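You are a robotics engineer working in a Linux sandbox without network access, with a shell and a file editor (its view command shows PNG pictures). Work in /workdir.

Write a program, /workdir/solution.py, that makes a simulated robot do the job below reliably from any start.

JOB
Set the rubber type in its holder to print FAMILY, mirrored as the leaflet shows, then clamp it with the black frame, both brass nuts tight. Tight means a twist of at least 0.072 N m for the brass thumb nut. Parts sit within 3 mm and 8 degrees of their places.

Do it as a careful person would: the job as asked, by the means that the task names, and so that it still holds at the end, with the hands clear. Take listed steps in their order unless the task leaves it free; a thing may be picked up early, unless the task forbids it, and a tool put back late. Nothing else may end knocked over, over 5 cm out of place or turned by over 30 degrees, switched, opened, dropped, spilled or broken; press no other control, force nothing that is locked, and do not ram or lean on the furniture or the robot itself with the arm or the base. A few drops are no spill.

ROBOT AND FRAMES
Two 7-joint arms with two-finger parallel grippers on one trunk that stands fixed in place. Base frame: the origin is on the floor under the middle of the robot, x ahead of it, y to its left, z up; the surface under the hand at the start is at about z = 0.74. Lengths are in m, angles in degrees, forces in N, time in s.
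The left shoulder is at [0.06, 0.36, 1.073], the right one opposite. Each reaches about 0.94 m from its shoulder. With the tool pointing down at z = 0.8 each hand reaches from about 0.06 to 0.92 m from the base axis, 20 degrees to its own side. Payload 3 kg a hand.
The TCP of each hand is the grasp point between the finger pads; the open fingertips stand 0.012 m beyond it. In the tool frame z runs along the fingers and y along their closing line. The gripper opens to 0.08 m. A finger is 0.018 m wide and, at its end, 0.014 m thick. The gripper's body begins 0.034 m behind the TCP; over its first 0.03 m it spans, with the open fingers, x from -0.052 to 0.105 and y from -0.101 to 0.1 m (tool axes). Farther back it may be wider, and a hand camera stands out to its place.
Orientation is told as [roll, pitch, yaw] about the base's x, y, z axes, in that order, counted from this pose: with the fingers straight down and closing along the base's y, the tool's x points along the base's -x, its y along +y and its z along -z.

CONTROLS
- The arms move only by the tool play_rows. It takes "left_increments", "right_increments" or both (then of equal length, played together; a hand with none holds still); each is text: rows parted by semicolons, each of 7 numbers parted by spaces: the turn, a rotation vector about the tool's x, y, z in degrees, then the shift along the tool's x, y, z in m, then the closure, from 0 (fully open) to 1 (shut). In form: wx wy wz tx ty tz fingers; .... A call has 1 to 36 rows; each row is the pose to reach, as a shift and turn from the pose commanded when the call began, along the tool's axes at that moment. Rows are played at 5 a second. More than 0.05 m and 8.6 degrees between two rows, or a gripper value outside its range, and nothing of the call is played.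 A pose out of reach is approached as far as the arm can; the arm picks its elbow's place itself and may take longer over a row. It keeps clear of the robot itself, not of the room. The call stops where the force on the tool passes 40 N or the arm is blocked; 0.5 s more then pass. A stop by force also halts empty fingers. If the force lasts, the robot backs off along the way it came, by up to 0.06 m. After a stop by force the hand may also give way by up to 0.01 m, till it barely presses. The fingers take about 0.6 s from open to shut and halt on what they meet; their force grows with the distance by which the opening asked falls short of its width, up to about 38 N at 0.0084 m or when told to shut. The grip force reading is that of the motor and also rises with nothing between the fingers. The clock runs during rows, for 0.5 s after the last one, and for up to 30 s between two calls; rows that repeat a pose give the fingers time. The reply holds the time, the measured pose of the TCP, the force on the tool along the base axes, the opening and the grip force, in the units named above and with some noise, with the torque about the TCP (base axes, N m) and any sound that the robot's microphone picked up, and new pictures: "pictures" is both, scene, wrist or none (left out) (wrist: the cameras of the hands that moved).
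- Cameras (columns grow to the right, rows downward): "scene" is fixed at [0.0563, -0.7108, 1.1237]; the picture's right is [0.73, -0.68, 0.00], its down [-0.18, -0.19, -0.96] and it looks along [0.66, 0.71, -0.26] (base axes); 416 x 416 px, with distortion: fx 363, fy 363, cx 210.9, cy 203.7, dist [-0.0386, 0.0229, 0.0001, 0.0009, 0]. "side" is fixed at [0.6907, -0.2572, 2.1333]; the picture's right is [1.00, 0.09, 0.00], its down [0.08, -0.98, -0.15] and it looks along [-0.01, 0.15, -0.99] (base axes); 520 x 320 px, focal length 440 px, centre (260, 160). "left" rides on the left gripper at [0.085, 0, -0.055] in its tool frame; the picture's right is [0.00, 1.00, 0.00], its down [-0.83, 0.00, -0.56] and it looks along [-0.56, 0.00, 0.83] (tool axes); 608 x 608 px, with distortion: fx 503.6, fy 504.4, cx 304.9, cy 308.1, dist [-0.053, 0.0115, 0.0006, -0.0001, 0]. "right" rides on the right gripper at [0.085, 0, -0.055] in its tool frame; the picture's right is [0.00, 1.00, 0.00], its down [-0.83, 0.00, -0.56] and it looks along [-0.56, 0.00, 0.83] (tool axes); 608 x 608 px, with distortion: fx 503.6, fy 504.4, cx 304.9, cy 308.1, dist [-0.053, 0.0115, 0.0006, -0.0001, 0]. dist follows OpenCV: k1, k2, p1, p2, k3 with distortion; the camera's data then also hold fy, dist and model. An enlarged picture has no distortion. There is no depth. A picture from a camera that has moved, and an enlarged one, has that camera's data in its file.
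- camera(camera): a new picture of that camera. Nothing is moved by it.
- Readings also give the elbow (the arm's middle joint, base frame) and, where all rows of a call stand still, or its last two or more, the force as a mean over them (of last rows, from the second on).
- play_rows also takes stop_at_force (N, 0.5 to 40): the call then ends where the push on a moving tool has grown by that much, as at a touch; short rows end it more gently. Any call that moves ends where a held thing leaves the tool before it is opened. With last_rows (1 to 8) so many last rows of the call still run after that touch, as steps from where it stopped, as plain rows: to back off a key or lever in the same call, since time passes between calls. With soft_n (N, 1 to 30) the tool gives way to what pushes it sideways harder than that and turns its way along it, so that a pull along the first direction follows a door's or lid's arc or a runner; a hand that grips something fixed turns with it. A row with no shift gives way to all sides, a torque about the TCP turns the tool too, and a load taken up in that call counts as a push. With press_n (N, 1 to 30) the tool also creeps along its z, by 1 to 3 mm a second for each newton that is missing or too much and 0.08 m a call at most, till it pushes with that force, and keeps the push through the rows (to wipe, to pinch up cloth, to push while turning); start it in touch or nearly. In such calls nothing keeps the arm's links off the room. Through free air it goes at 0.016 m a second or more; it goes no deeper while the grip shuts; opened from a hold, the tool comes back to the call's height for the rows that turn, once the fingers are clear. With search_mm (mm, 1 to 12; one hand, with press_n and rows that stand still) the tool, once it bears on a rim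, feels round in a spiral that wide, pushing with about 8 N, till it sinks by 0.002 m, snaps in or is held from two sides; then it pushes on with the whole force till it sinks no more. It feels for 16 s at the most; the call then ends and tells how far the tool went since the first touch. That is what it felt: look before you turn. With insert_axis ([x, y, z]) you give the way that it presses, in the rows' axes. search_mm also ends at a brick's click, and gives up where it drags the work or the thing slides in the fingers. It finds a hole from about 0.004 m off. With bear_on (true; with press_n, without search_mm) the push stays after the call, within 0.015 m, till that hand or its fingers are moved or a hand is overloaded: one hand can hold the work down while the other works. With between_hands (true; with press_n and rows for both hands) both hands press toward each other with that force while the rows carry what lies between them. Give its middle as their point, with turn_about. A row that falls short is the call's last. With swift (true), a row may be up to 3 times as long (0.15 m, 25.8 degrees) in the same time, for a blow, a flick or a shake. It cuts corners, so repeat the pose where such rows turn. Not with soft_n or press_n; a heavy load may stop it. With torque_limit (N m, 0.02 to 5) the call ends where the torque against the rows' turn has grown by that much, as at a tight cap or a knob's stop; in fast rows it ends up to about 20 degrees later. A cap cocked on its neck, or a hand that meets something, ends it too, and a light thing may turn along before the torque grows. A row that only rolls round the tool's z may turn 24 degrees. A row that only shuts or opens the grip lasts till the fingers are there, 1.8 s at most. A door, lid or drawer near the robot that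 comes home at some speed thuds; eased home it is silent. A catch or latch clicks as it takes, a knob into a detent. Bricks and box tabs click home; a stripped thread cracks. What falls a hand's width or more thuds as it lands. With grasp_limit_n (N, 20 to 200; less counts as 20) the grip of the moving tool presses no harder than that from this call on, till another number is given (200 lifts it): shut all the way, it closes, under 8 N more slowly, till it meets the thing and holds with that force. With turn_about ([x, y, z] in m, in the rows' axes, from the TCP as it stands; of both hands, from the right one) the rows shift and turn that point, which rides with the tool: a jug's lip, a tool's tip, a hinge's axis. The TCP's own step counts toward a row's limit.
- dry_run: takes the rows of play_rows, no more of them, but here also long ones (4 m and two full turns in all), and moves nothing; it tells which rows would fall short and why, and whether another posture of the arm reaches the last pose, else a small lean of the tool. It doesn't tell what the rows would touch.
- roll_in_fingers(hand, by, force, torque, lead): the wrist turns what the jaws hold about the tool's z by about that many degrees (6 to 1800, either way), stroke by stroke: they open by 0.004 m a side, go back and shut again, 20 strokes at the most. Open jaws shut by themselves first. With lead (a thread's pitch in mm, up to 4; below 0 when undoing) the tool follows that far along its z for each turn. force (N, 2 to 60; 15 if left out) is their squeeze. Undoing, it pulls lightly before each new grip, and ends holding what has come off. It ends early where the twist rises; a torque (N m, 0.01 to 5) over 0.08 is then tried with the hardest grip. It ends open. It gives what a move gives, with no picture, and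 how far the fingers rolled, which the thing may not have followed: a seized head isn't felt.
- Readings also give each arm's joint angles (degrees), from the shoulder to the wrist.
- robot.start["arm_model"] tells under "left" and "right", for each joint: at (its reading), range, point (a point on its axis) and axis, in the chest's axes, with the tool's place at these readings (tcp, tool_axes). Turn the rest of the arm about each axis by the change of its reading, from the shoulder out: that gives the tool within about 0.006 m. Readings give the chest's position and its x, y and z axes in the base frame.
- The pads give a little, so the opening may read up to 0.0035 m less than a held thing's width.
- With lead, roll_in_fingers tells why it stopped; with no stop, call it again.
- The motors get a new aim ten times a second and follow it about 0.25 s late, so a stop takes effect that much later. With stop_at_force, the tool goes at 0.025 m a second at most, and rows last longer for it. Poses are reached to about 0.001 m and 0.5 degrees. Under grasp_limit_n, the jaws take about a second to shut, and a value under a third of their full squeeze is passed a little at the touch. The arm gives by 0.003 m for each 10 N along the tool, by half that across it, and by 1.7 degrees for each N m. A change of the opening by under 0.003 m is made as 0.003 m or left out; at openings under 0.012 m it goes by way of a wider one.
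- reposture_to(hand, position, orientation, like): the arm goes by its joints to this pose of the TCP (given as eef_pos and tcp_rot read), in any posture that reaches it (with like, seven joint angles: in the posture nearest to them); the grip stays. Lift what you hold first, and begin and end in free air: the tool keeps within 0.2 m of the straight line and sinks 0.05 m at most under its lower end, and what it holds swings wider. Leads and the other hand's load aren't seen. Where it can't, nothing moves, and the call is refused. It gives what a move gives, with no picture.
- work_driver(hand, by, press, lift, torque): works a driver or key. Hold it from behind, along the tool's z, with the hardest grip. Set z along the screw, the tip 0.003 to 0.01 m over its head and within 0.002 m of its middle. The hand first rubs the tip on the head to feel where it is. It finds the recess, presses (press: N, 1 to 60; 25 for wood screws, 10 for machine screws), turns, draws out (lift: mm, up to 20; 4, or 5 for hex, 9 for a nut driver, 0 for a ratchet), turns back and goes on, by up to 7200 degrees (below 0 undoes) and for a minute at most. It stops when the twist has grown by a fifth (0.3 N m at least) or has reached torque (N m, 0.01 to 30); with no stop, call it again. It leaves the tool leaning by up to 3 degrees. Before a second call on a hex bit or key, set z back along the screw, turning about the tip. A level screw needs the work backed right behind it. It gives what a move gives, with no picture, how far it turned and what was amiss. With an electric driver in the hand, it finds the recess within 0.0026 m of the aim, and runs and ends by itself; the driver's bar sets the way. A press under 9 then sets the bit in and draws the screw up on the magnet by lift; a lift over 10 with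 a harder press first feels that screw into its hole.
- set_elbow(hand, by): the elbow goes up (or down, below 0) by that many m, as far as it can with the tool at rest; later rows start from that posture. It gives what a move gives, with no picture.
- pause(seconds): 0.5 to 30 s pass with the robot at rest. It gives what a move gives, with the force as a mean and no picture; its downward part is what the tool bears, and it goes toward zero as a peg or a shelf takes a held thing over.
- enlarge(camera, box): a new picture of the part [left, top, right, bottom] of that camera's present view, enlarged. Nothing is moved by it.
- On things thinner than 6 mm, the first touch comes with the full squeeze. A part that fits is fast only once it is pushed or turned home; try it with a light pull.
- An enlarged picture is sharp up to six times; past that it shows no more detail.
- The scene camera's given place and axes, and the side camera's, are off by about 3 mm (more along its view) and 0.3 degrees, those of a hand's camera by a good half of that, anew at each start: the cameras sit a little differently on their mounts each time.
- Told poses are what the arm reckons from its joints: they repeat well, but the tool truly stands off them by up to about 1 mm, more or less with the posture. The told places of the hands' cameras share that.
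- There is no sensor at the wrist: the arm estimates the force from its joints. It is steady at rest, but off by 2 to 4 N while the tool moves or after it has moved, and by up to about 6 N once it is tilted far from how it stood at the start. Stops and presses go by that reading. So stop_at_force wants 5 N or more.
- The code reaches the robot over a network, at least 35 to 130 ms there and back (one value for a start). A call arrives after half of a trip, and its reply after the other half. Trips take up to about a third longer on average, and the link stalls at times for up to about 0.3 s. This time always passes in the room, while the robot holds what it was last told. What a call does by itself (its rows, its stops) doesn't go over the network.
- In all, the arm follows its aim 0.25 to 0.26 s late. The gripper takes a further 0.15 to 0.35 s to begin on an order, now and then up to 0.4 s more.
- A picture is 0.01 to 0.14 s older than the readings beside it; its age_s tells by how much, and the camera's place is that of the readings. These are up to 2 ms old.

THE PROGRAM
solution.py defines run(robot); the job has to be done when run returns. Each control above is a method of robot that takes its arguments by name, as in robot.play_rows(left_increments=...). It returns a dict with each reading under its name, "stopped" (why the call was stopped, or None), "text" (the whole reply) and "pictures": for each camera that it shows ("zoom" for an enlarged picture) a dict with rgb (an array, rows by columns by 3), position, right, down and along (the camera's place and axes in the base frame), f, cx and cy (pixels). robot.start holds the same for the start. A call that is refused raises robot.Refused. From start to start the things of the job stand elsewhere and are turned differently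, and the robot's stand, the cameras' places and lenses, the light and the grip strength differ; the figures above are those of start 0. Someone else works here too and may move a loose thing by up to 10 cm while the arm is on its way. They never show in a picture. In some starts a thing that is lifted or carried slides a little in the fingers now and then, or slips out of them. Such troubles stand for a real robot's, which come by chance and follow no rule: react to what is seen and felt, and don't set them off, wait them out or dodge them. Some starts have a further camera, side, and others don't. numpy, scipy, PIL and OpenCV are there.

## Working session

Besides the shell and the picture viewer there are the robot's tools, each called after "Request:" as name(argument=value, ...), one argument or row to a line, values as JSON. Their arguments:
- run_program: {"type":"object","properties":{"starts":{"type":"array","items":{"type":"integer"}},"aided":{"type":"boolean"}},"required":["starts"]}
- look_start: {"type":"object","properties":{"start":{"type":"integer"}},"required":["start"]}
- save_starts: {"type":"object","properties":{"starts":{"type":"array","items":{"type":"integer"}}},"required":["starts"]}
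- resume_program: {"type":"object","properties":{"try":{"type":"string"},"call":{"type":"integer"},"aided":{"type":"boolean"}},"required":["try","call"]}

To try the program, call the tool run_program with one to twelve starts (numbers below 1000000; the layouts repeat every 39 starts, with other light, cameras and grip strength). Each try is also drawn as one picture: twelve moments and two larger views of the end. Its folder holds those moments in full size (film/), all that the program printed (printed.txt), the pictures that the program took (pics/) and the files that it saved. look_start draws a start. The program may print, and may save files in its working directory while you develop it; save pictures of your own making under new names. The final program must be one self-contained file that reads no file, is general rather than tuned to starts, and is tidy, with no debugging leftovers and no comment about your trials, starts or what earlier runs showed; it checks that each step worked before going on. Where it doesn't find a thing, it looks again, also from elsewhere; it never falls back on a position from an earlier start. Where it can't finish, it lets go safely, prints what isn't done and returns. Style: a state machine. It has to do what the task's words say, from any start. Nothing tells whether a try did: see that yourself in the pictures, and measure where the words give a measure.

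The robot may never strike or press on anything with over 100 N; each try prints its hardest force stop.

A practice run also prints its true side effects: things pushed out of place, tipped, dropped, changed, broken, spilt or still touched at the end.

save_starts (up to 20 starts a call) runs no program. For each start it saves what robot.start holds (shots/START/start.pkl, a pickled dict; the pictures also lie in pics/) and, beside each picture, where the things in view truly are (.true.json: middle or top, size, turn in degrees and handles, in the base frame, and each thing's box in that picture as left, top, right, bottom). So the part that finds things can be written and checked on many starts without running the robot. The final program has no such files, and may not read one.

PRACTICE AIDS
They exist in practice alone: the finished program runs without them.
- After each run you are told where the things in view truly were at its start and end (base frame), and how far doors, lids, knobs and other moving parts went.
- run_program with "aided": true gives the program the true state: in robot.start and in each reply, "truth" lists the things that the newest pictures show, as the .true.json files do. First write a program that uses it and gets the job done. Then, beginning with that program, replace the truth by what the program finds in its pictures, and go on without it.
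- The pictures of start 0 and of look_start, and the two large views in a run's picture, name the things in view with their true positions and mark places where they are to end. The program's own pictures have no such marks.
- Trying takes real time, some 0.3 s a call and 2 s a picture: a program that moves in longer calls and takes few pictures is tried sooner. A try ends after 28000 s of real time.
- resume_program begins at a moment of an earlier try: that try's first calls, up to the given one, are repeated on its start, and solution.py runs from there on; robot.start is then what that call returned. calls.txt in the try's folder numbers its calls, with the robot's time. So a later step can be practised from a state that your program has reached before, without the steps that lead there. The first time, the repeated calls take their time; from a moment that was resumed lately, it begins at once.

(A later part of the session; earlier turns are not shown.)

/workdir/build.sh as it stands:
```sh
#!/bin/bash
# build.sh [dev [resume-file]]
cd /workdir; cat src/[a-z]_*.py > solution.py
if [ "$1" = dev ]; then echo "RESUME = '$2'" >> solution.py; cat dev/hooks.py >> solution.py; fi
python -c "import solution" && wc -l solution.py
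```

```bash
cd /workdir; cat src/a_geom.py src/b_arm.py; cat dev/hooks.py; cat dev/sum.sh
```

```text
import copy
import enum
import itertools
import math
from collections import namedtuple

import cv2
import numpy as np
from scipy.spatial.transform import Rotation

MM = 1e-3
X, Y, Z = np.eye(3)
DOWN = np.diag([-1.0, 1.0, -1.0])


# ---------------------------------------------------------------- geometry

def turn(axis, degrees):
    """The rotation about a unit axis."""
    return cv2.Rodrigues(np.asarray(axis, float) * math.radians(degrees))[0]


def turn_of(matrix):
    """The rotation vector of a rotation, in degrees."""
    return Rotation.from_matrix(matrix).as_rotvec(degrees=True)


def unit(vector):
    return vector / (np.linalg.norm(vector, axis=-1, keepdims=True) + 1e-12)


def angle(a, b):
    return np.degrees(np.arccos(np.clip((unit(a) * unit(b)).sum(-1), -1, 1)))


def swing(a, b):
    """The shortest rotation that takes direction a to direction b."""
    axis = np.cross(a, b)
    if np.linalg.norm(axis) < 1e-9:
        axis = np.cross(a, Y if abs(unit(a)[1]) < 0.9 else X)
    return turn(unit(axis), angle(a, b))


def pose(rotation=np.eye(3), place=(0, 0, 0)):
    matrix = np.eye(4)
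    matrix[:3, :3], matrix[:3, 3] = rotation, place
    return matrix


def inverse(matrix):
    return np.linalg.inv(matrix)


def carry(matrix, points):
    return np.asarray(points, float) @ matrix[:3, :3].T + matrix[:3, 3]


def shifted(matrix, shift):
    return pose(matrix[:3, :3], matrix[:3, 3] + shift)


def gap(a, b):
    """The distance and the angle between two poses."""
    return np.linalg.norm(a[:3, 3] - b[:3, 3]), np.linalg.norm(turn_of(a[:3, :3].T @ b[:3, :3]))


def turned_about(matrix, rotation, point):
    """A pose after a rotation about one of its own points."""
    axes = rotation @ matrix[:3, :3]
    return pose(axes, carry(matrix, point) - axes @ point)


def hand_turn(yaw, pitch=0.0, roll=0.0):
    """The tool's axes when it points down, is pitched about its closing line, rolled, and turned about the vertical."""
    return turn(Z, yaw) @ turn(X, roll) @ turn(Y, pitch) @ DOWN


def lean_and_yaw(rotation):
    """Splits the tool's axes into a lean (a rotation vector) after a turn about the vertical."""
    lean = swing(-Z, rotation[:, 2])
    flat = lean.T @ rotation @ DOWN
    return turn_of(lean), math.degrees(math.atan2(flat[1, 0], flat[0, 0]))


# ---------------------------------------------------------------- arms

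MOUNT = pose(turn(Y, -34.22) @ turn(Z, 90), np.array([85, 0, -55]) * MM)
FULL_OPENING = 80 * MM
EASY_POSTURE = np.array([5.0, 15.0, 0.0, 110.0, 0.0, 55.0, 5.0])


class Chain:
    """The kinematics of one arm, for many poses at once."""

    def __init__(self, start, side):
        model = start['arm_model'][side]
        chest = pose(np.array(start['chest axes']).T, start['chest position'])
        self.zero = np.radians(model['at'])
        self.limits = np.radians(model['range'])
        self.points = carry(chest, model['point'])
        self.axes = unit(np.array(model['axis']) @ chest[:3, :3].T)
        self.tool = chest @ pose(Rotation.from_matrix(np.array(model['tool_axes']).T).as_matrix(), model['tcp'])
        self.sense = np.sign(self.axes[6] @ self.tool[:3, 2])

    def forward(self, joints):
        """The tool's axes, its place and the Jacobian for each row of joint angles."""
        rotation, shift = np.tile(np.eye(3), (len(joints), 1, 1)), np.zeros((len(joints), 3))
        axes, points = [], []
        for axis, point, change in zip(self.axes, self.points, (joints - self.zero).T):
            axes.append(rotation @ axis)
            points.append(rotation @ point + shift)
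            rotation = rotation @ Rotation.from_rotvec(change[:, None] * axis).as_matrix()
            shift = points[-1] - rotation @ point
        place = rotation @ self.tool[:3, 3] + shift
        axes, points = np.stack(axes, 1), np.stack(points, 1)
        jacobian = np.concatenate([np.cross(axes, place[:, None] - points), 0.3 * axes], 2)
        return rotation @ self.tool[:3, :3], place, jacobian.transpose(0, 2, 1)

    def solve(self, poses):
        """Joint angles in degrees for tool poses, elbow up, and whether each pose was met."""
        poses = np.asarray(poses)
        joints = np.tile(np.radians(EASY_POSTURE), (len(poses), 1))
        freedom = np.array([1, 1, 0.15, 1, 1, 1, 1])
        rotation = self.forward(joints)[0]
        twist = rotation.transpose(0, 2, 1) @ poses[:, :3, :3]
        joints[:, 6] += self.sense * np.arctan2(twist[:, 1, 0] - twist[:, 0, 1], twist[:, 0, 0] + twist[:, 1, 1])
        for _ in range(22):
            rotation, place, jacobian = self.forward(joints)
            spin = Rotation.from_matrix(poses[:, :3, :3] @ rotation.transpose(0, 2, 1)).as_rotvec()
            error = np.c_[poses[:, :3, 3] - place, 0.3 * spin]
            jacobian = jacobian * freedom
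            gram = jacobian @ jacobian.transpose(0, 2, 1) + 1e-4 * np.eye(6)
            step = (jacobian.transpose(0, 2, 1) @ np.linalg.solve(gram, error[..., None]))[..., 0] * freedom
            joints += step / np.maximum(1, abs(step).max(1, keepdims=True) / 0.4)
            joints[:, 3] = joints[:, 3].clip(math.radians(28), None)
        middle = self.limits[6].mean()
        joints[:, 6] = (joints[:, 6] - middle + math.pi) % math.tau - math.pi + middle
        return np.degrees(joints), np.linalg.norm(error, axis=1) < 1 * MM

    def ease(self, poses):
        """For each pose, how many degrees the joints keep from a limit or a stretched arm; below 0 if out of reach."""
        joints, met = self.solve(poses)
        limits = np.degrees(self.limits)
        limits[[1, 3], 0] = -25, 28
        return np.where(met, np.minimum(joints - limits[:, 0], limits[:, 1] - joints).min(1), -90)


class Arm:
    """One arm with its gripper and camera."""

    def __init__(self, robot, side):
        self.robot, self.side = robot, side
        self.sign = 1 if side == 'left' else -1
        self.rest = pose(DOWN, [0.58, 0.64 * self.sign, 0.93])
        self.reply = robot.start
        self.chain = Chain(robot.start, side)
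        self.closure = 1 - min(self.opening / FULL_OPENING, 1)
        self.offset = carry(camera_pose(robot.start['pictures'][side]), inverse(MOUNT)[:3, 3]) - self.reply[side + '_eef_pos']
        self.mount = MOUNT
        self.aim = self.pose

    @property
    def pose(self):
        """The tool's pose, shifted so that it agrees with the told place of the hand's camera."""
        axes = Rotation.from_euler('xyz', self.reply[self.side + '_tcp_rot'], degrees=True).as_matrix()
        return pose(axes @ DOWN, self.reply[self.side + '_eef_pos'] + self.offset)

    @property
    def opening(self):
        return self.reply[self.side + '_opening']

    @property
    def strain(self):
        """By how many degrees the joints have wandered from the easiest posture for the pose."""
        return abs(self.reply[self.side + '_joint angles'] - self.chain.solve([self.pose])[0][0]).max()

    def call(self, control, **arguments):
        """Calls a control of the robot, keeps its readings and tells why it stopped, if it did."""
        self.reply = getattr(self.robot, control)(**arguments)
        self.aim = self.pose
        return self.reply['stopped']

    def play(self, poses, **options):
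        """Plays poses as rows; tells why it stopped short, if it did.

        Rows count from the pose last aimed at. The arm leaves out very small steps, so small misses are not chased.
        """
        while poses:
            count = len(poses) if len(poses) <= 36 else min(36, len(poses) - 6)
            steps = [inverse(self.aim) @ goal for goal in poses[:count]]
            rows = [[*turn_of(step[:3, :3]), *step[:3, 3], self.closure] for step in steps]
            text = ';'.join(' '.join(f'{value:.5f}' for value in row) for row in rows)
            stopped = self.call('play_rows', **{self.side + '_increments': text}, pictures='none', **options)
            if stopped:
                return stopped
            last, poses = poses[count - 1], poses[count:]
            distance, twist = gap(last, self.pose)
            if distance < 2.5 * MM and twist < 0.8 and 'press_n' not in options:
                self.aim = shifted(last, 0.3 * (self.pose - last)[:3, 3])
        return None

    def path(self, corners, stride=35 * MM, twist=7.0):
        """For each leg from corner to corner, poses on a straight line; the hand turns the way its last joint allows."""
        wrists = self.chain.solve(corners)[0][:, 6] * -self.chain.sense
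        legs = []
        for start, goal, wrist in zip(corners, corners[1:], np.diff(wrists)):
            (lean0, yaw0), (lean1, yaw1) = lean_and_yaw(start[:3, :3]), lean_and_yaw(goal[:3, :3])
            spin = (yaw1 - yaw0 - wrist + 180) % 360 - 180 + wrist
            line = goal[:3, 3] - start[:3, 3]
            count = math.ceil(max(np.linalg.norm(line) / stride, (abs(spin) + np.linalg.norm(lean1 - lean0)) / twist))
            legs.append([pose(Rotation.from_rotvec(lean0 + share * (lean1 - lean0), degrees=True).as_matrix()
                              @ hand_turn(yaw0 + share * spin), start[:3, 3] + share * line)
                         for share in np.linspace(0, 1, count + 1)[1:]])
        return legs

    def move(self, goal, stride=35 * MM, **options):
        """Moves in a straight line, so much a row; tells why it stopped short, if it did."""
        return self.play(self.path([self.aim, goal], stride)[0] + [goal], **options)

    def unwind(self):
        """Goes by its joints to the easiest posture at its place of rest; tells why it stopped short, if it did."""
        return self.call('reposture_to', hand=self.side, position=self.rest[:3, 3].tolist(), orientation=[0, 0, 0],
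                         like=self.chain.solve([self.rest])[0][0].tolist())

    def grip(self, opening):
        """Sets the fingers; as a stop by force halts them, it tries again after one."""
        self.closure = 1 - min(opening / FULL_OPENING, 1)
        for _ in range(3):
            if not self.play([self.aim] * 2):
                break

    def view(self, target=None, width=None):
        """A picture of the hand's camera: the whole, or an enlarged one of so much width around a point."""
        if target is None:
            view = View(self.robot.camera(camera=self.side)['pictures'][self.side], self)
            return self.calibrated(view) if self.mount is MOUNT and self.opening > FULL_OPENING - MM else view
        lens = self.robot.start['pictures'][self.side]
        size = lens['rgb'].shape[0]
        x, y, depth = carry(inverse(self.pose @ self.mount), target)
        half = int(np.clip(lens['f'] * width / depth / 2, size / 11.5, size / 2))
        column, row = np.clip([lens['cx'] + lens['f'] * x / depth, lens['cy'] + lens['f'] * y / depth],
                              half, size - half).astype(int).tolist()
        box = [column - half, row - half, column + half, row + half]
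        return View(self.robot.enlarge(camera=self.side, box=box)['pictures']['zoom'], self)

    def calibrated(self, view):
        """Finds from the open pads in a picture how the camera sits on its mount; gives the view, corrected."""
        bare = copy.copy(view)
        bare.screens = []
        pads, agreement = fit(PADS, [bare], view.tool, (4, 3, 2, 1, 0.5, 0.4), (4, 4, 4, 0.1, 0.1, 0.15), view.tool[:3, :3])
        if agreement > 0.8:
            self.mount = inverse(pads) @ view.pose
            view.pose = view.tool @ self.mount
        return view


def camera_pose(picture):
    axes = np.array([picture['right'], picture['down'], picture['along']], float).T
    return pose(Rotation.from_matrix(axes).as_matrix(), picture['position'])


def looking_at(target, distance, yaw, pitch=0.0):
    """The tool pose at which the hand's camera has a point in the middle of its picture."""
    axes = hand_turn(yaw, pitch)
    return pose(axes, target - axes @ carry(MOUNT, distance * Z))



# ======== practice hooks
import pickle as _pk, time as _tm, sys as _sys, traceback as _tb
_G = dict(n=0, truth={}, job=None, fits=[])
def _f(a, k=1): return np.array2string(np.round(np.asarray(a, float), k) + 0.0, separator=',', max_line_width=200).replace(' ', '')
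def _wrap(cls, name, after):
    old = getattr(cls, name)
    def new(self, *a, **k):
        r = old(self, *a, **k); after(self, r, *a, **k); return r
    setattr(cls, name, new)
_vi = View.__init__
def _view_init(self, picture, arm):
    _vi(self, picture, arm); _G['n'] += 1; self.no = _G['n']
    d = {k: v for k, v in picture.items() if k != 'rgb'}
    if gap(self.tool, arm.pose)[0] > 0.6 * MM: print('   DRIFT', _f(1000 * (self.tool - arm.pose)[:3, 3]))
    d.update(png=cv2.imencode('.png', picture['rgb'])[1], side=arm.side, opening=arm.opening, mount=arm.mount, t=arm.reply['t'])
    _pk.dump(d, open(f'v{self.no:03d}.pkl', 'wb'))
View.__init__ = _view_init
_fit = fit
def fit(shape, views, guess, *a, **k):
    r = _fit(shape, views, guess, *a, **k)
    who = _sys._getframe(1).f_code.co_name
    name = [n for n, s in dict(PADS=PADS, TYPE=TYPE, NUT=NUT, PLAIN_NUT=PLAIN_NUT, FRAME=FRAME, HOLDER=HOLDER, CLAMPED=CLAMPED, STUDS=STUDS, LEAFLET=LEAFLET, **TYPES).items() if s is shape][0]
    if who not in ('<genexpr>', 'read_letter', 'ring_strength'):
        print(f'   fit {who} {name} v{[v.no for v in views]} q{r[1]:.2f} d{_f(1000 * (carry(r[0], shape.middle) - carry(guess, shape.middle)))} r{_f(turn_of(r[0][:3, :3] @ guess[:3, :3].T))}')
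        _G['fits'].append(dict(who=who, name=name, views=[v.no for v in views], screens=[v.screens for v in views], guess=guess, pose=r[0], q=r[1], a=a, k=k))
    return r
_bf = best_fit
def best_fit(shape, views, guesses, **k):
    r = _bf(shape, views, guesses, **k)
    print(f'   best {_sys._getframe(1).f_code.co_name} v{[v.no for v in views]} q{r[1]:.2f} at {_f(carry(r[0], shape.middle), 4)}')
    return r
def _pp(p): return f'{p.name} {_f(p.centre, 4)} tilt{angle(p.pose[:3, 2], Z):.0f} yaw{math.degrees(math.atan2(p.pose[1, 0], p.pose[0, 0])):.0f}'
_wrap(Bench, 'add', lambda s, r, p: print('  add', _pp(p)))
def _tp(T):
    R = T[:3, :3]; y = R[:, 1]; yaw = math.degrees(math.atan2(-y[0], y[1])); roll = math.degrees(math.asin(y[2]))
    M = (turn(Z, yaw) @ turn(X, roll)).T @ R @ DOWN
    return f'{_f(T[:3, 3], 4)} y{yaw:.0f} p{math.degrees(math.atan2(M[0, 2], M[0, 0])):.0f} r{roll:.0f}'
_wrap(Bench, 'best_grasp', lambda s, r, p, arms: print('  grasp', _pp(p), '->', r and f'{r.arm.side} c{r.cost:.1f} {_tp(r.pose)} w{r.opening * 1000:.0f}'))
_wrap(Bench, 'best_drag', lambda s, r, p, arms: print('  grasp drag', r and (r[0].side, _tp(r[1]), _f(r[2] * 1000))))
_wrap(Bench, 'best_set_down', lambda s, r, arm, p, hold: print('  setdown', _tp(r), 'tilt', round(angle((r @ hold)[:3, 2], Z))))
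_wrap(Job, 'measure_hold', lambda s, r, v: print('  hold', r, s.part.name, _f(1000 * inverse(s.hold)[:3, 3]), 'up', _f(s.hold[:3, 2], 3), 'open', s.arm.opening))
def _felt(s, r, goal, *a):
    print(f'   feel {r} err{_f(1000 * (s.arm.pose - goal)[:3, 3])} rot{_f(turn_of(s.arm.pose[:3, :3] @ goal[:3, :3].T), 2)} F{s.arm.reply[s.arm.side + "_force"]}')
_wrap(Job, 'feel', _felt)
def _trav(s, r, goal):
    a = s.arm; j = np.array(a.reply[a.side + '_joint angles']); q = a.chain.solve([a.pose])[0][0]
    if abs(j - q).max() > 25 or abs(j[6]) > 140: print('   posture', a.side, _tp(a.pose), _f(j, 0), 'ik', _f(q, 0), 'elbow', a.reply[a.side + '_elbow'])
_wrap(Job, 'travel', _trav)
def _called(s, r, control, **k):
    if control != 'play_rows' or 'search_mm' in k or (r and 'as was asked' not in r):
        print('   call', control, 'search' * ('search_mm' in k), '->', r, s.reply.get('fingers rolled', ''), _f(s.pose[:3, 3], 4), 'open', s.opening, 'F', s.reply[s.side + '_force'], 'T', s.reply[s.side + '_torque'])
_wrap(Arm, 'call', _called)
def _state(name):
    old = getattr(Job, name)
    def new(self):
        print(f'== {name} t{self.arm.reply["t"]:.0f} call{_G["robot"].n} cpu{_tm.process_time():.0f}')
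        _pk.dump(dict(state=name, n=_G['n'], bench=self.bench.__dict__ | dict(parts=[(type(p).__name__, p.__dict__ | dict(home=[h is p.home for h in HOMES])) for p in self.bench.parts]),
                      part=self.bench.parts.index(self.part) if self.part in self.bench.parts else None, hold=self.hold,
                      place=self.place and ([h is self.place[0] for h in HOMES].index(True), self.place[1]), lost_at=self.lost_at,
                      arms=[(a.side, a.mount, a.offset, a.closure) for a in self.arms], start=_G['start']), open(f's{_G["robot"].n:03d}.pkl', 'wb'))
        return old(self)
    setattr(Job, name, new)
for _s in State: _state(_s.name.lower())
class _Count:
    def __init__(s, robot): s.r, s.n, s.start, s.Refused = robot, 0, robot.start, robot.Refused
    def __getattr__(s, name):
        def call(**k):
            r = getattr(s.r, name)(**k); s.n += 1; return r
        return call
def run(robot):
    robot = _G['robot'] = _Count(robot)
    saved = _pk.load(open(RESUME, 'rb')) if RESUME else None
    now = robot.start
    if saved: robot.start = saved['start']; robot.n = int(RESUME[-7:-4]); _G['n'] = saved['n']
    _G['start'] = {k: v for k, v in robot.start.items() if k != 'pictures'} | dict(pictures={k: dict(v, rgb=np.zeros((608, 1, 1), np.uint8)) for k, v in robot.start['pictures'].items()})
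    job = Job(robot)
    if saved:
        job.arms.sort(key=lambda a: a.side != saved['arms'][0][0])
        for a, (_, m, o, c) in zip(job.arms, saved['arms']): a.mount, a.closure = m, c
        rep = now if 'left_eef_pos' in now else robot.pause(seconds=0.5)
        for a in job.arms: a.reply = rep; a.aim = a.pose
        job.bench.__dict__.update(saved['bench']); parts = []
        for kind, d in saved['bench']['parts']:
            p = globals()[kind](*([None, None] if kind == 'Type' else [None])); p.__dict__.update(d); p.home = HOMES[d['home'].index(True)] if True in d['home'] else None; parts.append(p)
        job.bench.parts = parts; job.part = None if saved['part'] is None else parts[saved['part']]
        job.hold, job.lost_at = saved['hold'], saved['lost_at']; job.place = saved['place'] and (HOMES[saved['place'][0]], saved['place'][1])
        first = [getattr(job, saved['state'].replace('carry', 'bring'))]; fb = job.find_bench
        job.find_bench = lambda: (first.pop() if first else fb)()
    try:
        job.run()
    except Exception:
        print(_tb.format_exc())
    finally:
        _pk.dump(_G['fits'], open('fits.pkl', 'wb'))
    print('end t', job.arm.reply['t'], 'views', _G['n'], 'troubles', job.troubles)
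#!/bin/bash
# short digest of a try's printout
grep -E "^(  grasp|  add|  setdown|   call|[A-Z_]+:|Not |The |Traceback|end t|.* does not|  hold False|   feel True|== (survey|recover|set_down))" "$1/printed.txt" | sed -E 's/stopped in row [0-9]+ \((left|right) hand\): //; s/; the commanded pose is now the measured one//; s/the twist at the wrist rose to the torque asked for/TIGHT/; s/it sank and bears again, or is held from two sides/SANK/; s/ T \[.*//; s/ rot\[[^]]*\]//' | cut -c1-${2:-150}
```

```bash
cd /workdir; cat src/c_shapes.py src/e_parts.py
```

```text
# ---------------------------------------------------------------- shapes (in mm, the origin in the middle of the foot)

def edge(a, b, face1, face2, fillet=0.0, weight=1.0, crease=0.6, pitch=3.0):
    """Points along the edge between two faces: place, direction, both normals, fillet and weights."""
    a, b, face1, face2 = np.array([a, b, face1, face2], float)
    length = np.linalg.norm(b - a)
    count = max(2, round(length / pitch))
    inset = min(1.2 / length, 0.25)
    places = a + np.linspace(inset, 1 - inset, count)[:, None] * (b - a) - fillet * (face1 + face2)
    rest = [*unit(b - a), *face1, *face2, fillet * MM, weight, crease]
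    return np.c_[places * MM, np.tile(rest, (count, 1))]


def rim(corners, z, facing, **options):
    """The edges of a level polygon; its walls face to the right of the way round."""
    corners = [np.array([x, y, z], float) for x, y in corners]
    return [edge(a, b, facing * Z, np.cross(unit(b - a), Z), **options)
            for a, b in zip(corners, corners[1:] + corners[:1])]


def rectangle(x, y, middle=0.0):
    return [(middle - x, -y), (middle + x, -y), (middle + x, y), (middle - x, y)]


def posts(x, y, low, high, middle=0.0, **options):
    return [edge([middle + i * x, j * y, low], [middle + i * x, j * y, high], i * X, j * Y, **options)
            for i in (1, -1) for j in (1, -1)]


def circle(radius, z, facing, flush=False, weight=1.0, count=28):
    """The rim of a cylinder, or a circle that lies flush in a face."""
    around = np.arange(count) * math.tau / count
    out = np.c_[np.cos(around), np.sin(around), 0 * around]
    face = np.tile(facing * Z, (count, 1))
    return [np.c_[(radius * out + z * Z) * MM, np.cross(Z, out), face, face if flush else out,
                  np.tile([0, weight, weight if flush else 0.6 * weight], (count, 1))]]


def box(x, y, z):
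    return np.array([x, y, z], float).T * MM


def corners_of(solids):
    return np.array([corner for solid in solids for corner in itertools.product(*solid.T)])


def pierces(points, eye, solid):
    """Whether the line from each point to the eye passes through a box."""
    ray = eye - points
    ray = np.where(abs(ray) < 1e-9, 1e-9, ray)
    a, b = (solid[0] - points) / ray, (solid[1] - points) / ray
    enter, leave = np.minimum(a, b).max(-1), np.maximum(a, b).min(-1)
    return (leave > enter) & (leave > 0) & (enter < 1)


class Shape:
    """The edges that a thing shows and the boxes that it fills."""

    def __init__(self, edges, solids, cores=(), corners=None):
        self.edges, self.solids, self.cores = np.vstack(edges), np.array(solids), cores
        self.corners = corners_of(solids) if corners is None else corners
        self.middle = (self.corners.min(0) + self.corners.max(0)) / 2
        self.radius = np.linalg.norm(self.corners - self.middle, axis=1).max()

    def outline(self, eye):
        """Place, direction and weight of the edge points that show from a point in the shape's own frame."""
        axis, along, face1, face2, (fillet, weight, crease) = (*np.split(self.edges[:, :12], 4, 1), self.edges[:, 12:].T)
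        sight = unit(eye - axis)
        seen1, seen2 = (sight * face1).sum(1), (sight * face2).sum(1)
        both = (seen1 > 0) & (seen2 > 0)
        outward = unit(np.cross(along, sight))
        outward *= np.sign((outward * (face1 + face2)).sum(1))[:, None]
        outward[both] = unit(face1 + face2)[both]
        points = axis + fillet[:, None] * outward
        weight = np.where(both, crease * (np.minimum(seen1, seen2) > 0.08), weight)
        shows = (np.maximum(seen1, seen2) > 0.12) & (weight > 0)
        for core in self.cores:
            shows &= ~pierces(points, eye, core)
        return points[shows], along[shows], weight[shows]


WORD = 'FAMILY'
LETTERS = {
    'F': [(-7.1, 3.9), (0.8, 3.9), (0.8, 2.3), (-6, 2.3), (-6, -3.2), (0.8, -3.2), (0.8, -9.6), (7.1, -9.6),
          (7.1, 9.6), (-7.1, 9.6)],
    'A': [(-8.8, -9.6), (-2.8, -9.6), (-2, -7.2), (2, -7.2), (2.8, -9.6), (8.8, -9.6), (3.1, 9.6), (-3.1, 9.6)],
    'M': [(-9.3, -9.6), (-3.7, -9.6), (-3.7, -2), (-2.3, -9.6), (2.3, -9.6), (3.7, -2), (3.7, -9.6), (9.3, -9.6),
          (9.3, 9.6), (1.85, 9.6), (0, 1.8), (-1.85, 9.6), (-9.3, 9.6)],
    'I': rectangle(3.15, 9.6),
    'L': [(0.8, -3.5), (-7.1, -3.5), (-7.1, -9.6), (7.1, -9.6), (7.1, 9.6), (0.8, 9.6)],
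    'Y': [(-3, -2.2), (-3, -9.6), (3, -9.6), (3, -2.2), (9, 9.6), (2.3, 9.6), (0, 5), (-2.3, 9.6), (-9, 9.6)],
}
PITCH, POCKET_DEPTH, STUD_X, STUD_HEIGHT = 26 * MM, 6 * MM, 112 * MM, 15 * MM
HOLDER_HEIGHT, BOARD_HEIGHT, FLANGE_HEIGHT, FRAME_HEIGHT = 16 * MM, 9 * MM, 6.5 * MM, 7.5 * MM
SLOPE = pose(turn(X, 60), (0, 0, 5.7 * MM))


def type_shape(letter=None):
    """A piece of type: a flange, a body, a cream plate and, if it is known, the raised letter, its top toward y."""
    edges = rim(rectangle(10.2, 11.1), 28.9, 1, crease=1) + rim(rectangle(10.8, 12), 28.4, 1, fillet=0.7, crease=0)
    edges += posts(10.8, 12, 6.5, 28.4, fillet=0.7) + posts(10.9, 15.9, 0, 6.5, fillet=0.7)
    edges += rim(rectangle(10.9, 15.9), 0, -1, fillet=0.7) + rim(rectangle(10.9, 15.9), 6.5, 1, fillet=0.7)
    if letter:
        edges += rim(LETTERS[letter], 31, 1, fillet=0.3, crease=0) + rim(LETTERS[letter], 29.2, -1)
    cores = [box((-10.1, 10.1), (-10.9, 10.9), (0.7, 28.7)), box((-10.2, 10.2), (-15.2, 15.2), (0.7, 5.8))]
    solids = [box((-10.8, 10.8), (-12, 12), (0, 31)), box((-10.9, 10.9), (-15.9, 15.9), (0, 6.5))]
    return Shape(edges, solids, cores)


def nut_shape(ring=True):
    """The thumb nut; only its top has a sunk ring."""
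    edges = circle(10.75, 10.8, 1) + circle(10.6, 0, -1) + posts(10.95, 10.95, 0, 10.9, fillet=10.95, crease=0)
    edges += circle(2.9, 10, 1, flush=True, count=12) + circle(2.8, 0, -1, flush=True, count=12)
    if ring:
        edges += circle(6.8, 11, 1, flush=True, weight=0.4, count=20)
    rims = np.vstack(circle(10.9, 0, -1) + circle(10.9, 10.9, 1))[:, :3]
    return Shape(edges, [box((-10.9, 10.9), (-10.9, 10.9), (0, 10.9))], corners=rims)


def at_studs(edges):
    return [run + np.r_[x, np.zeros(14)] for run in edges for x in (STUD_X, -STUD_X)]


def frame_shape():
    edges = []
    for z, facing in ((7.5, 1), (0, -1)):
        for corners in (rectangle(126, 23), rectangle(77.2, 12.95)[::-1]):
            edges += rim(corners, z, facing, fillet=0.3, crease=0, pitch=5)
    edges += at_studs(circle(3.05, 7.5, 1, flush=True, count=12))
    bars = [((-126, 126), (12.95, 23)), ((-126, 126), (-23, -12.95)), ((77.2, 126), (-23, 23)), ((-126, -77.2), (-23, 23))]
    solids = [box(x, y, (0, 7.5)) for x, y in bars]
    return Shape(edges, solids, [solid + np.array([[0.4], [-0.4]]) * MM for solid in solids])


def studs_shape():
    """What shows of the holder's studs over the frame: their sides and their chamfered tips."""
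    edges = circle(1.5, 15, 1, flush=True, count=12) + posts(2.5, 2.5, 8.5, 14, fillet=2.5, crease=0, pitch=1)
    return Shape(at_studs(edges), [box((x - 2.5, x + 2.5), (-2.5, 2.5), (0, 15)) for x in (-112, 112)])


def holder_shape(frame=None):
    """The holder, open or under its frame; the origin is in the middle of its top, and x runs along the word."""
    edges = rim(rectangle(128, 28), 0, 1, fillet=0.5, crease=0.5, pitch=6)
    edges.append(STUDS.edges)
    solids = [box((-134, 134), (-35, 35), (-16, -8)), box((-128, 128), (-28, 28), (-16, 0)), *STUDS.solids]
    if frame:
        rise = FLANGE_HEIGHT - POCKET_DEPTH
        return Shape(edges + [frame.edges + np.r_[rise * Z, np.zeros(12)]], solids, frame.cores + rise * Z)
    for pocket in range(6):
        walls = rectangle(11.7, 16.7, (pocket - 2.5) * 26)[::-1]
        edges += rim(walls, 0, 1, fillet=0.2, weight=0.6, crease=1, pitch=6) + rim(walls, -6, 1, weight=0, crease=0.6, pitch=6)
    return Shape(edges, solids)


def leaflet_shape():
    """The leaflet on its easel, with its lowest row of drawings; the origin is on the table under its front edge."""
    drawings = [[(58, 50), (192.4, 50), (192.4, 76), (58, 76)], [(-93, 62), (38, 47), (41, 74.5), (-91, 89.5)]]
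    lines = [pair for corners in drawings for pair in zip(corners, corners[1:] + corners[:1])]
    lines += [((x, 6), (x, 110)) for x in (-210.5, -101, 50.4, 210.5)] + [((-210, -1.5), (210, -1.5))]
    facing = SLOPE[:3, 2]
    edges = [edge(*carry(SLOPE, np.c_[line, (0, 0)] * MM) / MM, facing, facing, crease=1, pitch=8) for line in lines]
    return Shape(edges, [box((-212, 212), (0, 60), (0, 100))])


def pads_shape():
    """The edges of both finger pads that the hand's camera sees, with the gripper open."""
    runs = [[(9.0, 49.15, -6.3), (8.72, 49.32, 9.77), (7.04, 39.38, 10.88), (3.56, 39.38, 11.21)],
            [(-1.35, 39.45, 11.48), (-5.69, 39.22, 10.0), (-8.03, 39.56, 4.84)],
            [(-7.39, 39.44, 0.04), (-7.58, 39.6, -5.73), (-8.51, 47.92, -5.46)]]
    edges = [edge(np.multiply(a, mirror), np.multiply(b, mirror), X - Z, Z - X, pitch=1)
             for run in runs for a, b in zip(run, run[1:]) for mirror in ((1, 1, 1), (1, -1, 1))]
    return Shape(edges, [box((84, 86), (-1, 1), (-56, -54))])


PADS, STUDS = pads_shape(), studs_shape()
TYPE, NUT, PLAIN_NUT, FRAME, HOLDER = type_shape(), nut_shape(), nut_shape(False), frame_shape(), holder_shape()
CLAMPED, LEAFLET = holder_shape(FRAME), leaflet_shape()
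TYPES = {letter: type_shape(letter) for letter in WORD}
RING = Shape(circle(6.8, 10.9, 1, flush=True, count=40), NUT.solids)
GROUND = np.array([box((-2000, 2000), (-2000, 2000), (-125, -25)), box((-310, 310), (-100, 150), (-25, -16))])
EASEL = np.array([box((-215, 215), (-10, 305), (-150, 3))])


def hand_solids(opening):
    """The boxes that a hand fills, in its tool frame: the fingers with their way inward, then the rest with a margin."""
    half = opening / 2 / MM
    fingers = [box((-width, width), sorted((side * (half - 4), side * (half + thick))), z) for side in (1, -1)
               for width, thick, z in ((9, 14.5, (0, 12)), (9.5, 19, (-14, 0)), (11, 27, (-34, -14)))]
    rest = [box((-23, 23), (-103, 103), (-52, -32)), box((-34, 34), (-103, 103), (-107, -52)),
            box((-54, -28), (-19, 19), (-80, -41)), box((72, 112), (-14, 14), (-84, -46)),
            box((30, 100), (-14, 14), (-104, -72)), box((-47, 47), (-47, 47), (-260, -105)),
            box((-35, 35), (0, 93), (-153, -105))]
    return np.array(fingers + rest)


def clearance(poses, solids, obstacles):
    """For each pose, at least how far the boxes that ride on it keep from (pose, boxes) obstacles; below 0 if not clear."""
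    middle, half = solids.mean(-2), (solids[..., 1, :] - solids[..., 0, :]) / 2
    least = np.full(len(poses), 1.0)
    for frame, boxes in obstacles:
        local = inverse(frame) @ poses
        axes, size = local[:, :3, :3], (boxes[:, 1] - boxes[:, 0]) / 2
        line = (middle @ axes.transpose(0, 2, 1) + local[:, None, :3, 3])[:, :, None] - boxes.mean(1)
        theirs = abs(line) - size - (half @ abs(axes).transpose(0, 2, 1))[:, :, None]
        ours = abs(line @ axes[:, None]) - half[..., None, :] - (size @ abs(axes))[:, None]
        apart = [np.linalg.norm(gaps.clip(0), axis=-1) + gaps.max(-1).clip(None, 0) for gaps in (theirs, ours)]
        least = np.minimum(least, np.maximum(*apart).min((1, 2)))
    return least

def ring_of_ups(tilt, count):
    """Directions in a part's own frame that may point up, for half of the way round."""
    return [turn(Z, 180 * k / count) @ turn(Y, tilt) @ Z for k in range(count)]


def turns_for(ups, step):
    """All turns that bring one of these directions of a part up."""
    return [turn(Z, yaw) @ swing(up, Z) for up in ups for yaw in range(0, 180 if abs(up[2]) > 0.99 else 360, step)]


USUAL_TYPE_TURNS = turns_for([Z, X, turn(X, -101) @ Z], 8) + turns_for(ring_of_ups(17, 3) + ring_of_ups(31, 5), 12)
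OTHER_TYPE_TURNS = turns_for([up for tilt in range(45, 180, 15) for up in ring_of_ups(tilt, round(11 * math.sin(math.radians(tilt))))] + [-Z], 15)
NUT_TURNS = [np.eye(3)] + [turn(Z, yaw) @ turn(Y, tilt) for tilt in (18, 36, 54, 72, 90) for yaw in range(0, 360, 15)]
HALF_TURN = pose(turn(Z, 180))


def redness(view):
    """Where a picture has the red of the letters, from 0 to 1."""
    red, green, blue = view.log.transpose(2, 0, 1)
    return np.clip((red - green - 0.45) / 0.2, 0, 1) * np.clip((0.55 - (green - blue) / np.maximum(red - green, 0.1)) / 0.2, 0, 1)


def read_letter(views, placing):
    """The letter on a piece of type and the piece's pose with that letter upright; None where no letter is clear."""
    errors = dict.fromkeys([(letter, flip) for letter in WORD for flip in (1, -1) if (letter, flip) != ('I', -1)], 0.0)
    count = 0
    for view in views:
        seen, _ = fit(TYPE, [view], placing, (1.2, 0.7, 0.5), (1, 1, 1, 0.2, 0.2, 0.2))
        sight = unit(carry(inverse(seen), view.eye) - 31 * MM * Z)
        grid = carry(seen, level_grid(31 * MM * Z, 0.25 * MM, 46))
        red, light = view.sample(grid, view.red), view.sample(grid)[..., 0]
        if sight[2] < 0.35 or red.mean() < 0.1:
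            continue
        count += 1
        face = red * np.clip((light - np.median(light[red > 0.3]) + 0.4) / 0.2, 0, 1)
        for letter, flip in errors:
            layers = []
            for depth in (0, 1, 2):
                corners = (flip * np.array(LETTERS[letter]) + depth * sight[:2] / sight[2])[:, ::-1] * 4 + 46
                layers.append(cv2.fillPoly(np.zeros_like(face), [np.round(corners * 16).astype(np.int32)], 1.0, shift=4))
            top, walls = cv2.erode(layers[0], np.ones((3, 3))), cv2.dilate(np.max(layers, 0), np.ones((3, 3)))
            errors[letter, flip] += (top * (1 - face) + (1 - walls) * face).sum() / 16
    (letter, flip), rival = sorted(errors, key=errors.get)[:2]
    if not count or errors[letter, flip] > 50 * count or errors[rival] < 1.3 * errors[letter, flip] + 4 * count:
        return None, placing
    return letter, placing if flip > 0 else placing @ HALF_TURN


def ring_strength(views, placing):
    """How clearly the top of a nut in this pose shows the sunk ring; None if no picture shows that face."""
    strengths = []
    for view in views:
        if unit(view.eye - placing[:3, 3]) @ placing[:3, 2] > 0.3:
            seen, _ = fit(PLAIN_NUT, [view], placing, (0.7, 0.5), (1, 1, 1, 0.2, 0.2, 0.2))
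            points, along, _ = view.outline(RING, seen)
            strengths.extend(view.edges_near(points, along, 0.5 * MM)[2][view.shows(points)])
    return np.mean(strengths) if strengths else None
```

```bash
cd /workdir; cat src/d_vision.py; ./build.sh dev
```

```text
# ---------------------------------------------------------------- seeing

class View:
    """An undistorted picture with the pose of its camera."""

    def __init__(self, picture, arm):
        self.focal = np.array([picture['f'], picture.get('fy', picture['f'])])
        self.centre = np.array([picture['cx'], picture['cy']]) - 0.5
        rgb = picture['rgb']
        if 'dist' in picture:
            lens = np.array([[self.focal[0], 0, self.centre[0]], [0, self.focal[1], self.centre[1]], [0, 0, 1]])
            rgb = cv2.undistort(rgb, lens, np.array(picture['dist']))
        self.log = np.log(cv2.GaussianBlur(rgb.astype(np.float32), (0, 0), 0.9) + 12)
        self.grain = np.median(np.linalg.norm(self.log[:, 2::4] - self.log[:, :-2:4], axis=2)) / 2
        self.red = redness(self)
        self.tool = camera_pose(picture) @ inverse(MOUNT)
        self.pose = self.tool @ arm.mount
        half = arm.opening / 2 / MM
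        self.screens = [(self.tool, [box((-12, 10.2), sorted((side * (half - 0.7), side * (half + 30))), (-40, 13))
                                     for side in (1, -1)])]

    @property
    def eye(self):
        return self.pose[:3, 3]

    def project(self, points):
        local = (points - self.eye) @ self.pose[:3, :3]
        return local[..., :2] / np.maximum(local[..., 2:], 1e-3) * self.focal + self.centre

    def sample(self, points, image=None):
        """The picture's values at a two-dimensional array of points."""
        pixels = self.project(points).astype(np.float32)
        return cv2.remap(self.log if image is None else image, pixels, None, cv2.INTER_LINEAR,
                         borderMode=cv2.BORDER_REPLICATE)

    def behind(self, screens):
        """The same view, with more (pose, boxes) screens than the fingers."""
        view = copy.copy(self)
        view.screens = self.screens + screens
        return view

    def shows(self, points):
        """Whether points are in the picture and not behind a screen."""
        pixels = self.project(points)
        free = ((pixels > 8) & (pixels < np.array(self.log.shape[1::-1]) - 8)).all(-1)
        for frame, solids in self.screens:
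            local, eye = carry(inverse(frame), points), carry(inverse(frame), self.eye)
            for solid in solids:
                free &= ~pierces(local, eye, solid)
        return free

    def outline(self, shape, placing):
        points, along, weight = shape.outline(carry(inverse(placing), self.eye))
        return carry(placing, points), along @ placing[:3, :3].T, weight

    def strength(self, slope):
        """How surely a change of colour for each pixel is an edge, from 0 to 1."""
        return np.clip((slope - 1.5 * self.grain - 0.002) / 0.025, 0, 1)

    def profiles(self, points, along, reach):
        """For each edge point: the direction across its edge, a pixel's size there, and the change of colour
        along that direction, in steps of half a pixel."""
        across = unit(np.cross(along, points - self.eye))
        pixel = np.linalg.norm(points - self.eye, axis=1) / self.focal[0]
        count = int(max(reach / np.median(pixel), 1.5) * 2) + 3
        line = points[:, None] + np.outer(pixel, np.arange(-count, count + 1) / 2)[..., None] * across[:, None]
        colour = sum(self.sample(line + side * (pixel[:, None] * along)[:, None]) for side in (-2, 0, 2)) / 3
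        return across, pixel, np.linalg.norm(colour[:, 4:] - colour[:, :-4], axis=2) / 2

    def edges_near(self, points, along, reach):
        """For each edge point: the direction across its edge, how far along that an edge lies, and its strength."""
        across, pixel, slope = self.profiles(points, along, reach)
        before, here, after = slope[:, :-2], slope[:, 1:-1], slope[:, 2:]
        count = here.shape[1] // 2
        peaks = (here >= before) & (here >= after)
        merit = peaks * np.sqrt(here) * np.exp(-np.linspace(-1, 1, 2 * count + 1) ** 2)
        best = np.arange(len(points)), merit.argmax(1)
        before, here, after = before[best], here[best], after[best]
        between = np.clip(0.5 * (before - after) / np.minimum(before - 2 * here + after, -1e-9), -1, 1)
        return across, (best[1] - count + between) / 2 * pixel, self.strength(here) * peaks[best], pixel

    def best_shift(self, shape, placing, reach):
        """The shift across the line of sight that lays most of a shape's edges on edges of the picture."""
        points, along, weight = self.outline(shape, placing)
        free = self.shows(points)
        if free.sum() < 5:
            return np.zeros(3)
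        across, pixel, slope = self.profiles(points[free], along[free], 1.5 * reach)
        shifts = level_grid(0, reach / 14, 14).reshape(-1, 3) @ swing(Z, points.mean(0) - self.eye).T
        steps = np.round(2 * shifts @ across.T / pixel).astype(int) + slope.shape[1] // 2
        votes = cv2.blur(np.sqrt(slope.clip(0, 0.1)), (5, 1))[np.arange(len(slope)), steps.clip(0, slope.shape[1] - 1)]
        return shifts[(votes @ weight[free]).argmax()]


def fit(shape, views, guess, reaches=(3, 2, 1.3, -4, 1, 0.7, 0.5), doubt=(20, 20, 20, 40, 40, 40), axes=np.eye(3)):
    """Moves a shape till its edges lie on those of the pictures; gives its pose and the share of edges that agree.

    Each round looks for edges so many mm to either side; a reach below 0 first tries all shifts that wide.
    The doubt tells how far off the guess may be: in mm along, and in degrees about, the given axes.
    Several pictures need not agree exactly: each may see the shape a little shifted.
    """
    slack = np.tile((0.6, 0.6, 1.2) if len(views) > 1 else (0.001,) * 3, len(views))
    sights = [swing(Z, guess[:3, 3] - view.eye) for view in views]
    stiffness = np.diag(1 / np.r_[np.array(doubt[:3]) * MM, np.radians(doubt[3:]), slack * MM] ** 2)
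    centre = pose(guess[:3, :3].T @ axes, shape.middle)
    placing, shifts, agreement = guess, np.zeros((len(views), 3)), 0.0
    for reach in np.array(reaches) * MM:
        found, whole = [], 0.0
        for index, view in enumerate(views):
            if reach < 0:
                shifts[index] = view.best_shift(shape, placing, -reach) @ sights[index]
            seen = shifted(placing, sights[index] @ shifts[index])
            points, along, weight = view.outline(shape, seen)
            free, whole = view.shows(points), whole + weight.sum()
            if free.sum() > 4:
                across, offset, strength, pixel = view.edges_near(points[free], along[free], reach if reach > 0 else 1.2 * MM)
                local, lever = across @ (placing @ centre)[:3, :3], carry(inverse(seen @ centre), points[free])
                own = np.kron(np.eye(len(views))[index], across @ sights[index])
                found.append(np.c_[local, np.cross(lever, local), own, offset, strength, weight[free], pixel])
        if not found:
            return guess, 0.0
        found = np.vstack(found)
        jacobian, (offset, strength, weight, pixel) = found[:, :-4], found[:, -4:].T
        strayed = inverse(guess @ centre) @ placing @ centre
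        strayed = np.r_[strayed[:3, 3], np.radians(turn_of(strayed[:3, :3])), shifts.ravel()]
        scale = np.maximum(max(reach, 0) / 3 or 0.4 * MM, pixel / 2)
        step = np.zeros(len(strayed))
        for _ in range(4):
            trust = weight * strength / (scale ** 2 + (offset - jacobian @ step) ** 2) / 4
            step = np.linalg.solve(jacobian.T @ (trust[:, None] * jacobian) + stiffness,
                                   jacobian.T @ (trust * offset) - stiffness @ strayed)
        placing = placing @ centre @ pose(Rotation.from_rotvec(step[3:6]).as_matrix(), step[:3]) @ inverse(centre)
        shifts += step[6:].reshape(-1, 3)
        miss = (offset - jacobian @ step) / np.maximum(0.4 * MM, pixel)
        agreement = (weight * strength * np.exp(-miss ** 2 / 2)).sum() / max(weight.sum(), whole / 4)
    return placing, agreement


def level_grid(centre, cell, count):
    """Points on a level square, so many cells to each side of its centre; the first index runs along x."""
    steps = np.arange(-count, count + 1) * cell
    return centre + np.stack([*np.meshgrid(steps, steps, indexing='ij'), np.zeros((len(steps),) * 2)], -1)


def edge_maps(view, centre, cell, count, bins=12):
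    """For each of some directions, where on a level plane the picture seems to have an edge that runs so."""
    grid = level_grid(centre, cell / 3, 3 * count + 1)
    flat = view.sample(grid)
    dx, dy = (cv2.Sobel(flat, cv2.CV_32F, *order) / 8 for order in ((0, 1), (1, 0)))
    xx, yy, xy = (cv2.GaussianBlur((a * b).sum(2), (0, 0), 1) for a, b in ((dx, dx), (dy, dy), (dx, dy)))
    pixel = np.linalg.norm(centre - view.eye) / view.focal[0]
    slope = np.sqrt(np.hypot(xx - yy, 2 * xy)) * min(1, 3 * pixel / cell) ** 0.5
    strength = view.strength(slope) * view.shows(grid)
    normal = np.arctan2(2 * xy, xx - yy) / 2
    maps = []
    for direction in np.arange(bins) * math.pi / bins:
        answer = (strength * np.sin(normal - direction) ** 12).astype(np.float32)
        answer = cv2.GaussianBlur(cv2.dilate(answer, np.ones((5, 5))), (0, 0), 2)[1::3, 1::3]
        maps.append(answer - 0.6 * cv2.blur(answer, (9, 9)))
    return np.array(maps)


def sweep(shape, views, turns, centre, reach, cell, rises=(0.0,), keep=10):
    """Tries a shape in all given turns at all places around a centre; gives the poses that match best."""
    span = round(reach / cell)
    margin = round((1.5 * shape.radius + max(np.abs(rises))) / cell) + 1
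    slack = round(max(np.abs(rises)) / cell) + 1
    size = 2 * (span + slack) + 1
    maps = [np.lib.stride_tricks.sliding_window_view(edge_maps(view, centre, cell, span + slack + margin), (size, size), (1, 2))
            for view in views]
    tries = []
    for rotation in turns:
        placing = pose(rotation, centre - rotation @ shape.middle)
        total = 0
        for view, windows in zip(views, maps):
            points, along, weight = view.outline(shape, placing)
            drop = (points - view.eye) / (view.eye[2] - points[:, 2:])
            cells = np.round((points + drop * (points[:, 2:] - centre[2]) - centre)[:, :2] / cell).astype(int)
            cells = cells.clip(-margin, margin) + margin
            along = along + drop * along[:, 2:]
            bins = np.round(np.arctan2(along[:, 1], along[:, 0]) / math.pi * len(windows)).astype(int) % len(windows)
            score = np.tensordot(weight.astype(np.float32), windows[bins, cells[:, 0], cells[:, 1]], 1) - 0.12 * weight.sum()
            slant = (centre - view.eye)[:2] / (view.eye[2] - centre[2])
            starts = (slack + np.round(np.outer(rises, slant) / cell)).astype(int).clip(0, 2 * slack)
            total = total + np.array([score[i:i + 2 * span + 1, j:j + 2 * span + 1] for i, j in starts])
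        k, i, j = np.unravel_index(total.argmax(), total.shape)
        tries.append((total[k, i, j], shifted(placing, [(i - span) * cell, (j - span) * cell, rises[k]])))
    tries.sort(key=lambda entry: -entry[0])
    return [placing for _, placing in tries[:keep]]


def best_fit(shape, views, guesses, toll=0.0, **options):
    """The best of the fits from several guesses; each pays a toll for every metre that it ends from the first guess."""
    fits = [fit(shape, views, guess, **options) for guess in guesses]
    return max(fits, key=lambda found: found[1] - toll * gap(found[0], guesses[0])[0], default=(None, 0.0))


def grown(solids, margin):
    return solids + np.array([[-margin], [margin]])


class Clutter:
    """Where on a level plane some pictures show edges that run in several directions, as those of small things do."""

    def __init__(self, views, grid):
        self.views, self.grid = views, grid
        self.free = [True] * len(views)
        self.edges = []
        for view in views:
            red, green, blue = view.sample(grid).transpose(2, 0, 1)
            colour = np.dstack([0.6 * green, 1.5 * (red - green), 1.5 * (green - blue)])
            dx, dy = (cv2.Sobel(colour, cv2.CV_32F, *order) / 8 for order in ((0, 1), (1, 0)))
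            xx, yy, xy = ((a * b).sum(2) for a, b in ((dx, dx), (dy, dy), (dx, dy)))
            weight = np.clip((np.sqrt(xx + yy) - 0.008) / 0.05, 0, 1)
            self.edges.append(np.dstack([xx + yy, xx - yy, 2 * xy]) * (weight / (xx + yy + 1e-9))[..., None])

    def hide(self, screens):
        """Leaves out what the pictures show of these things, be they over the plane or under it."""
        self.free = [free & view.behind(screens).shows(view.eye + 1.2 * (self.grid - view.eye))
                     for view, free in zip(self.views, self.free)]

    def scores(self):
        """How much each point of the grid looks like a small thing."""
        total = seen = 0
        for edges, free in zip(self.edges, self.free):
            free = cv2.erode(free.astype(np.float32), np.ones((3, 3)))
            mean = cv2.GaussianBlur(np.dstack([edges * free[..., None], free]), (0, 0), 6)
            total, seen = total + mean[..., 0] - np.hypot(mean[..., 1], mean[..., 2]), seen + mean[..., 3]
        return total / (seen + 0.3)
1685 solution.py
```

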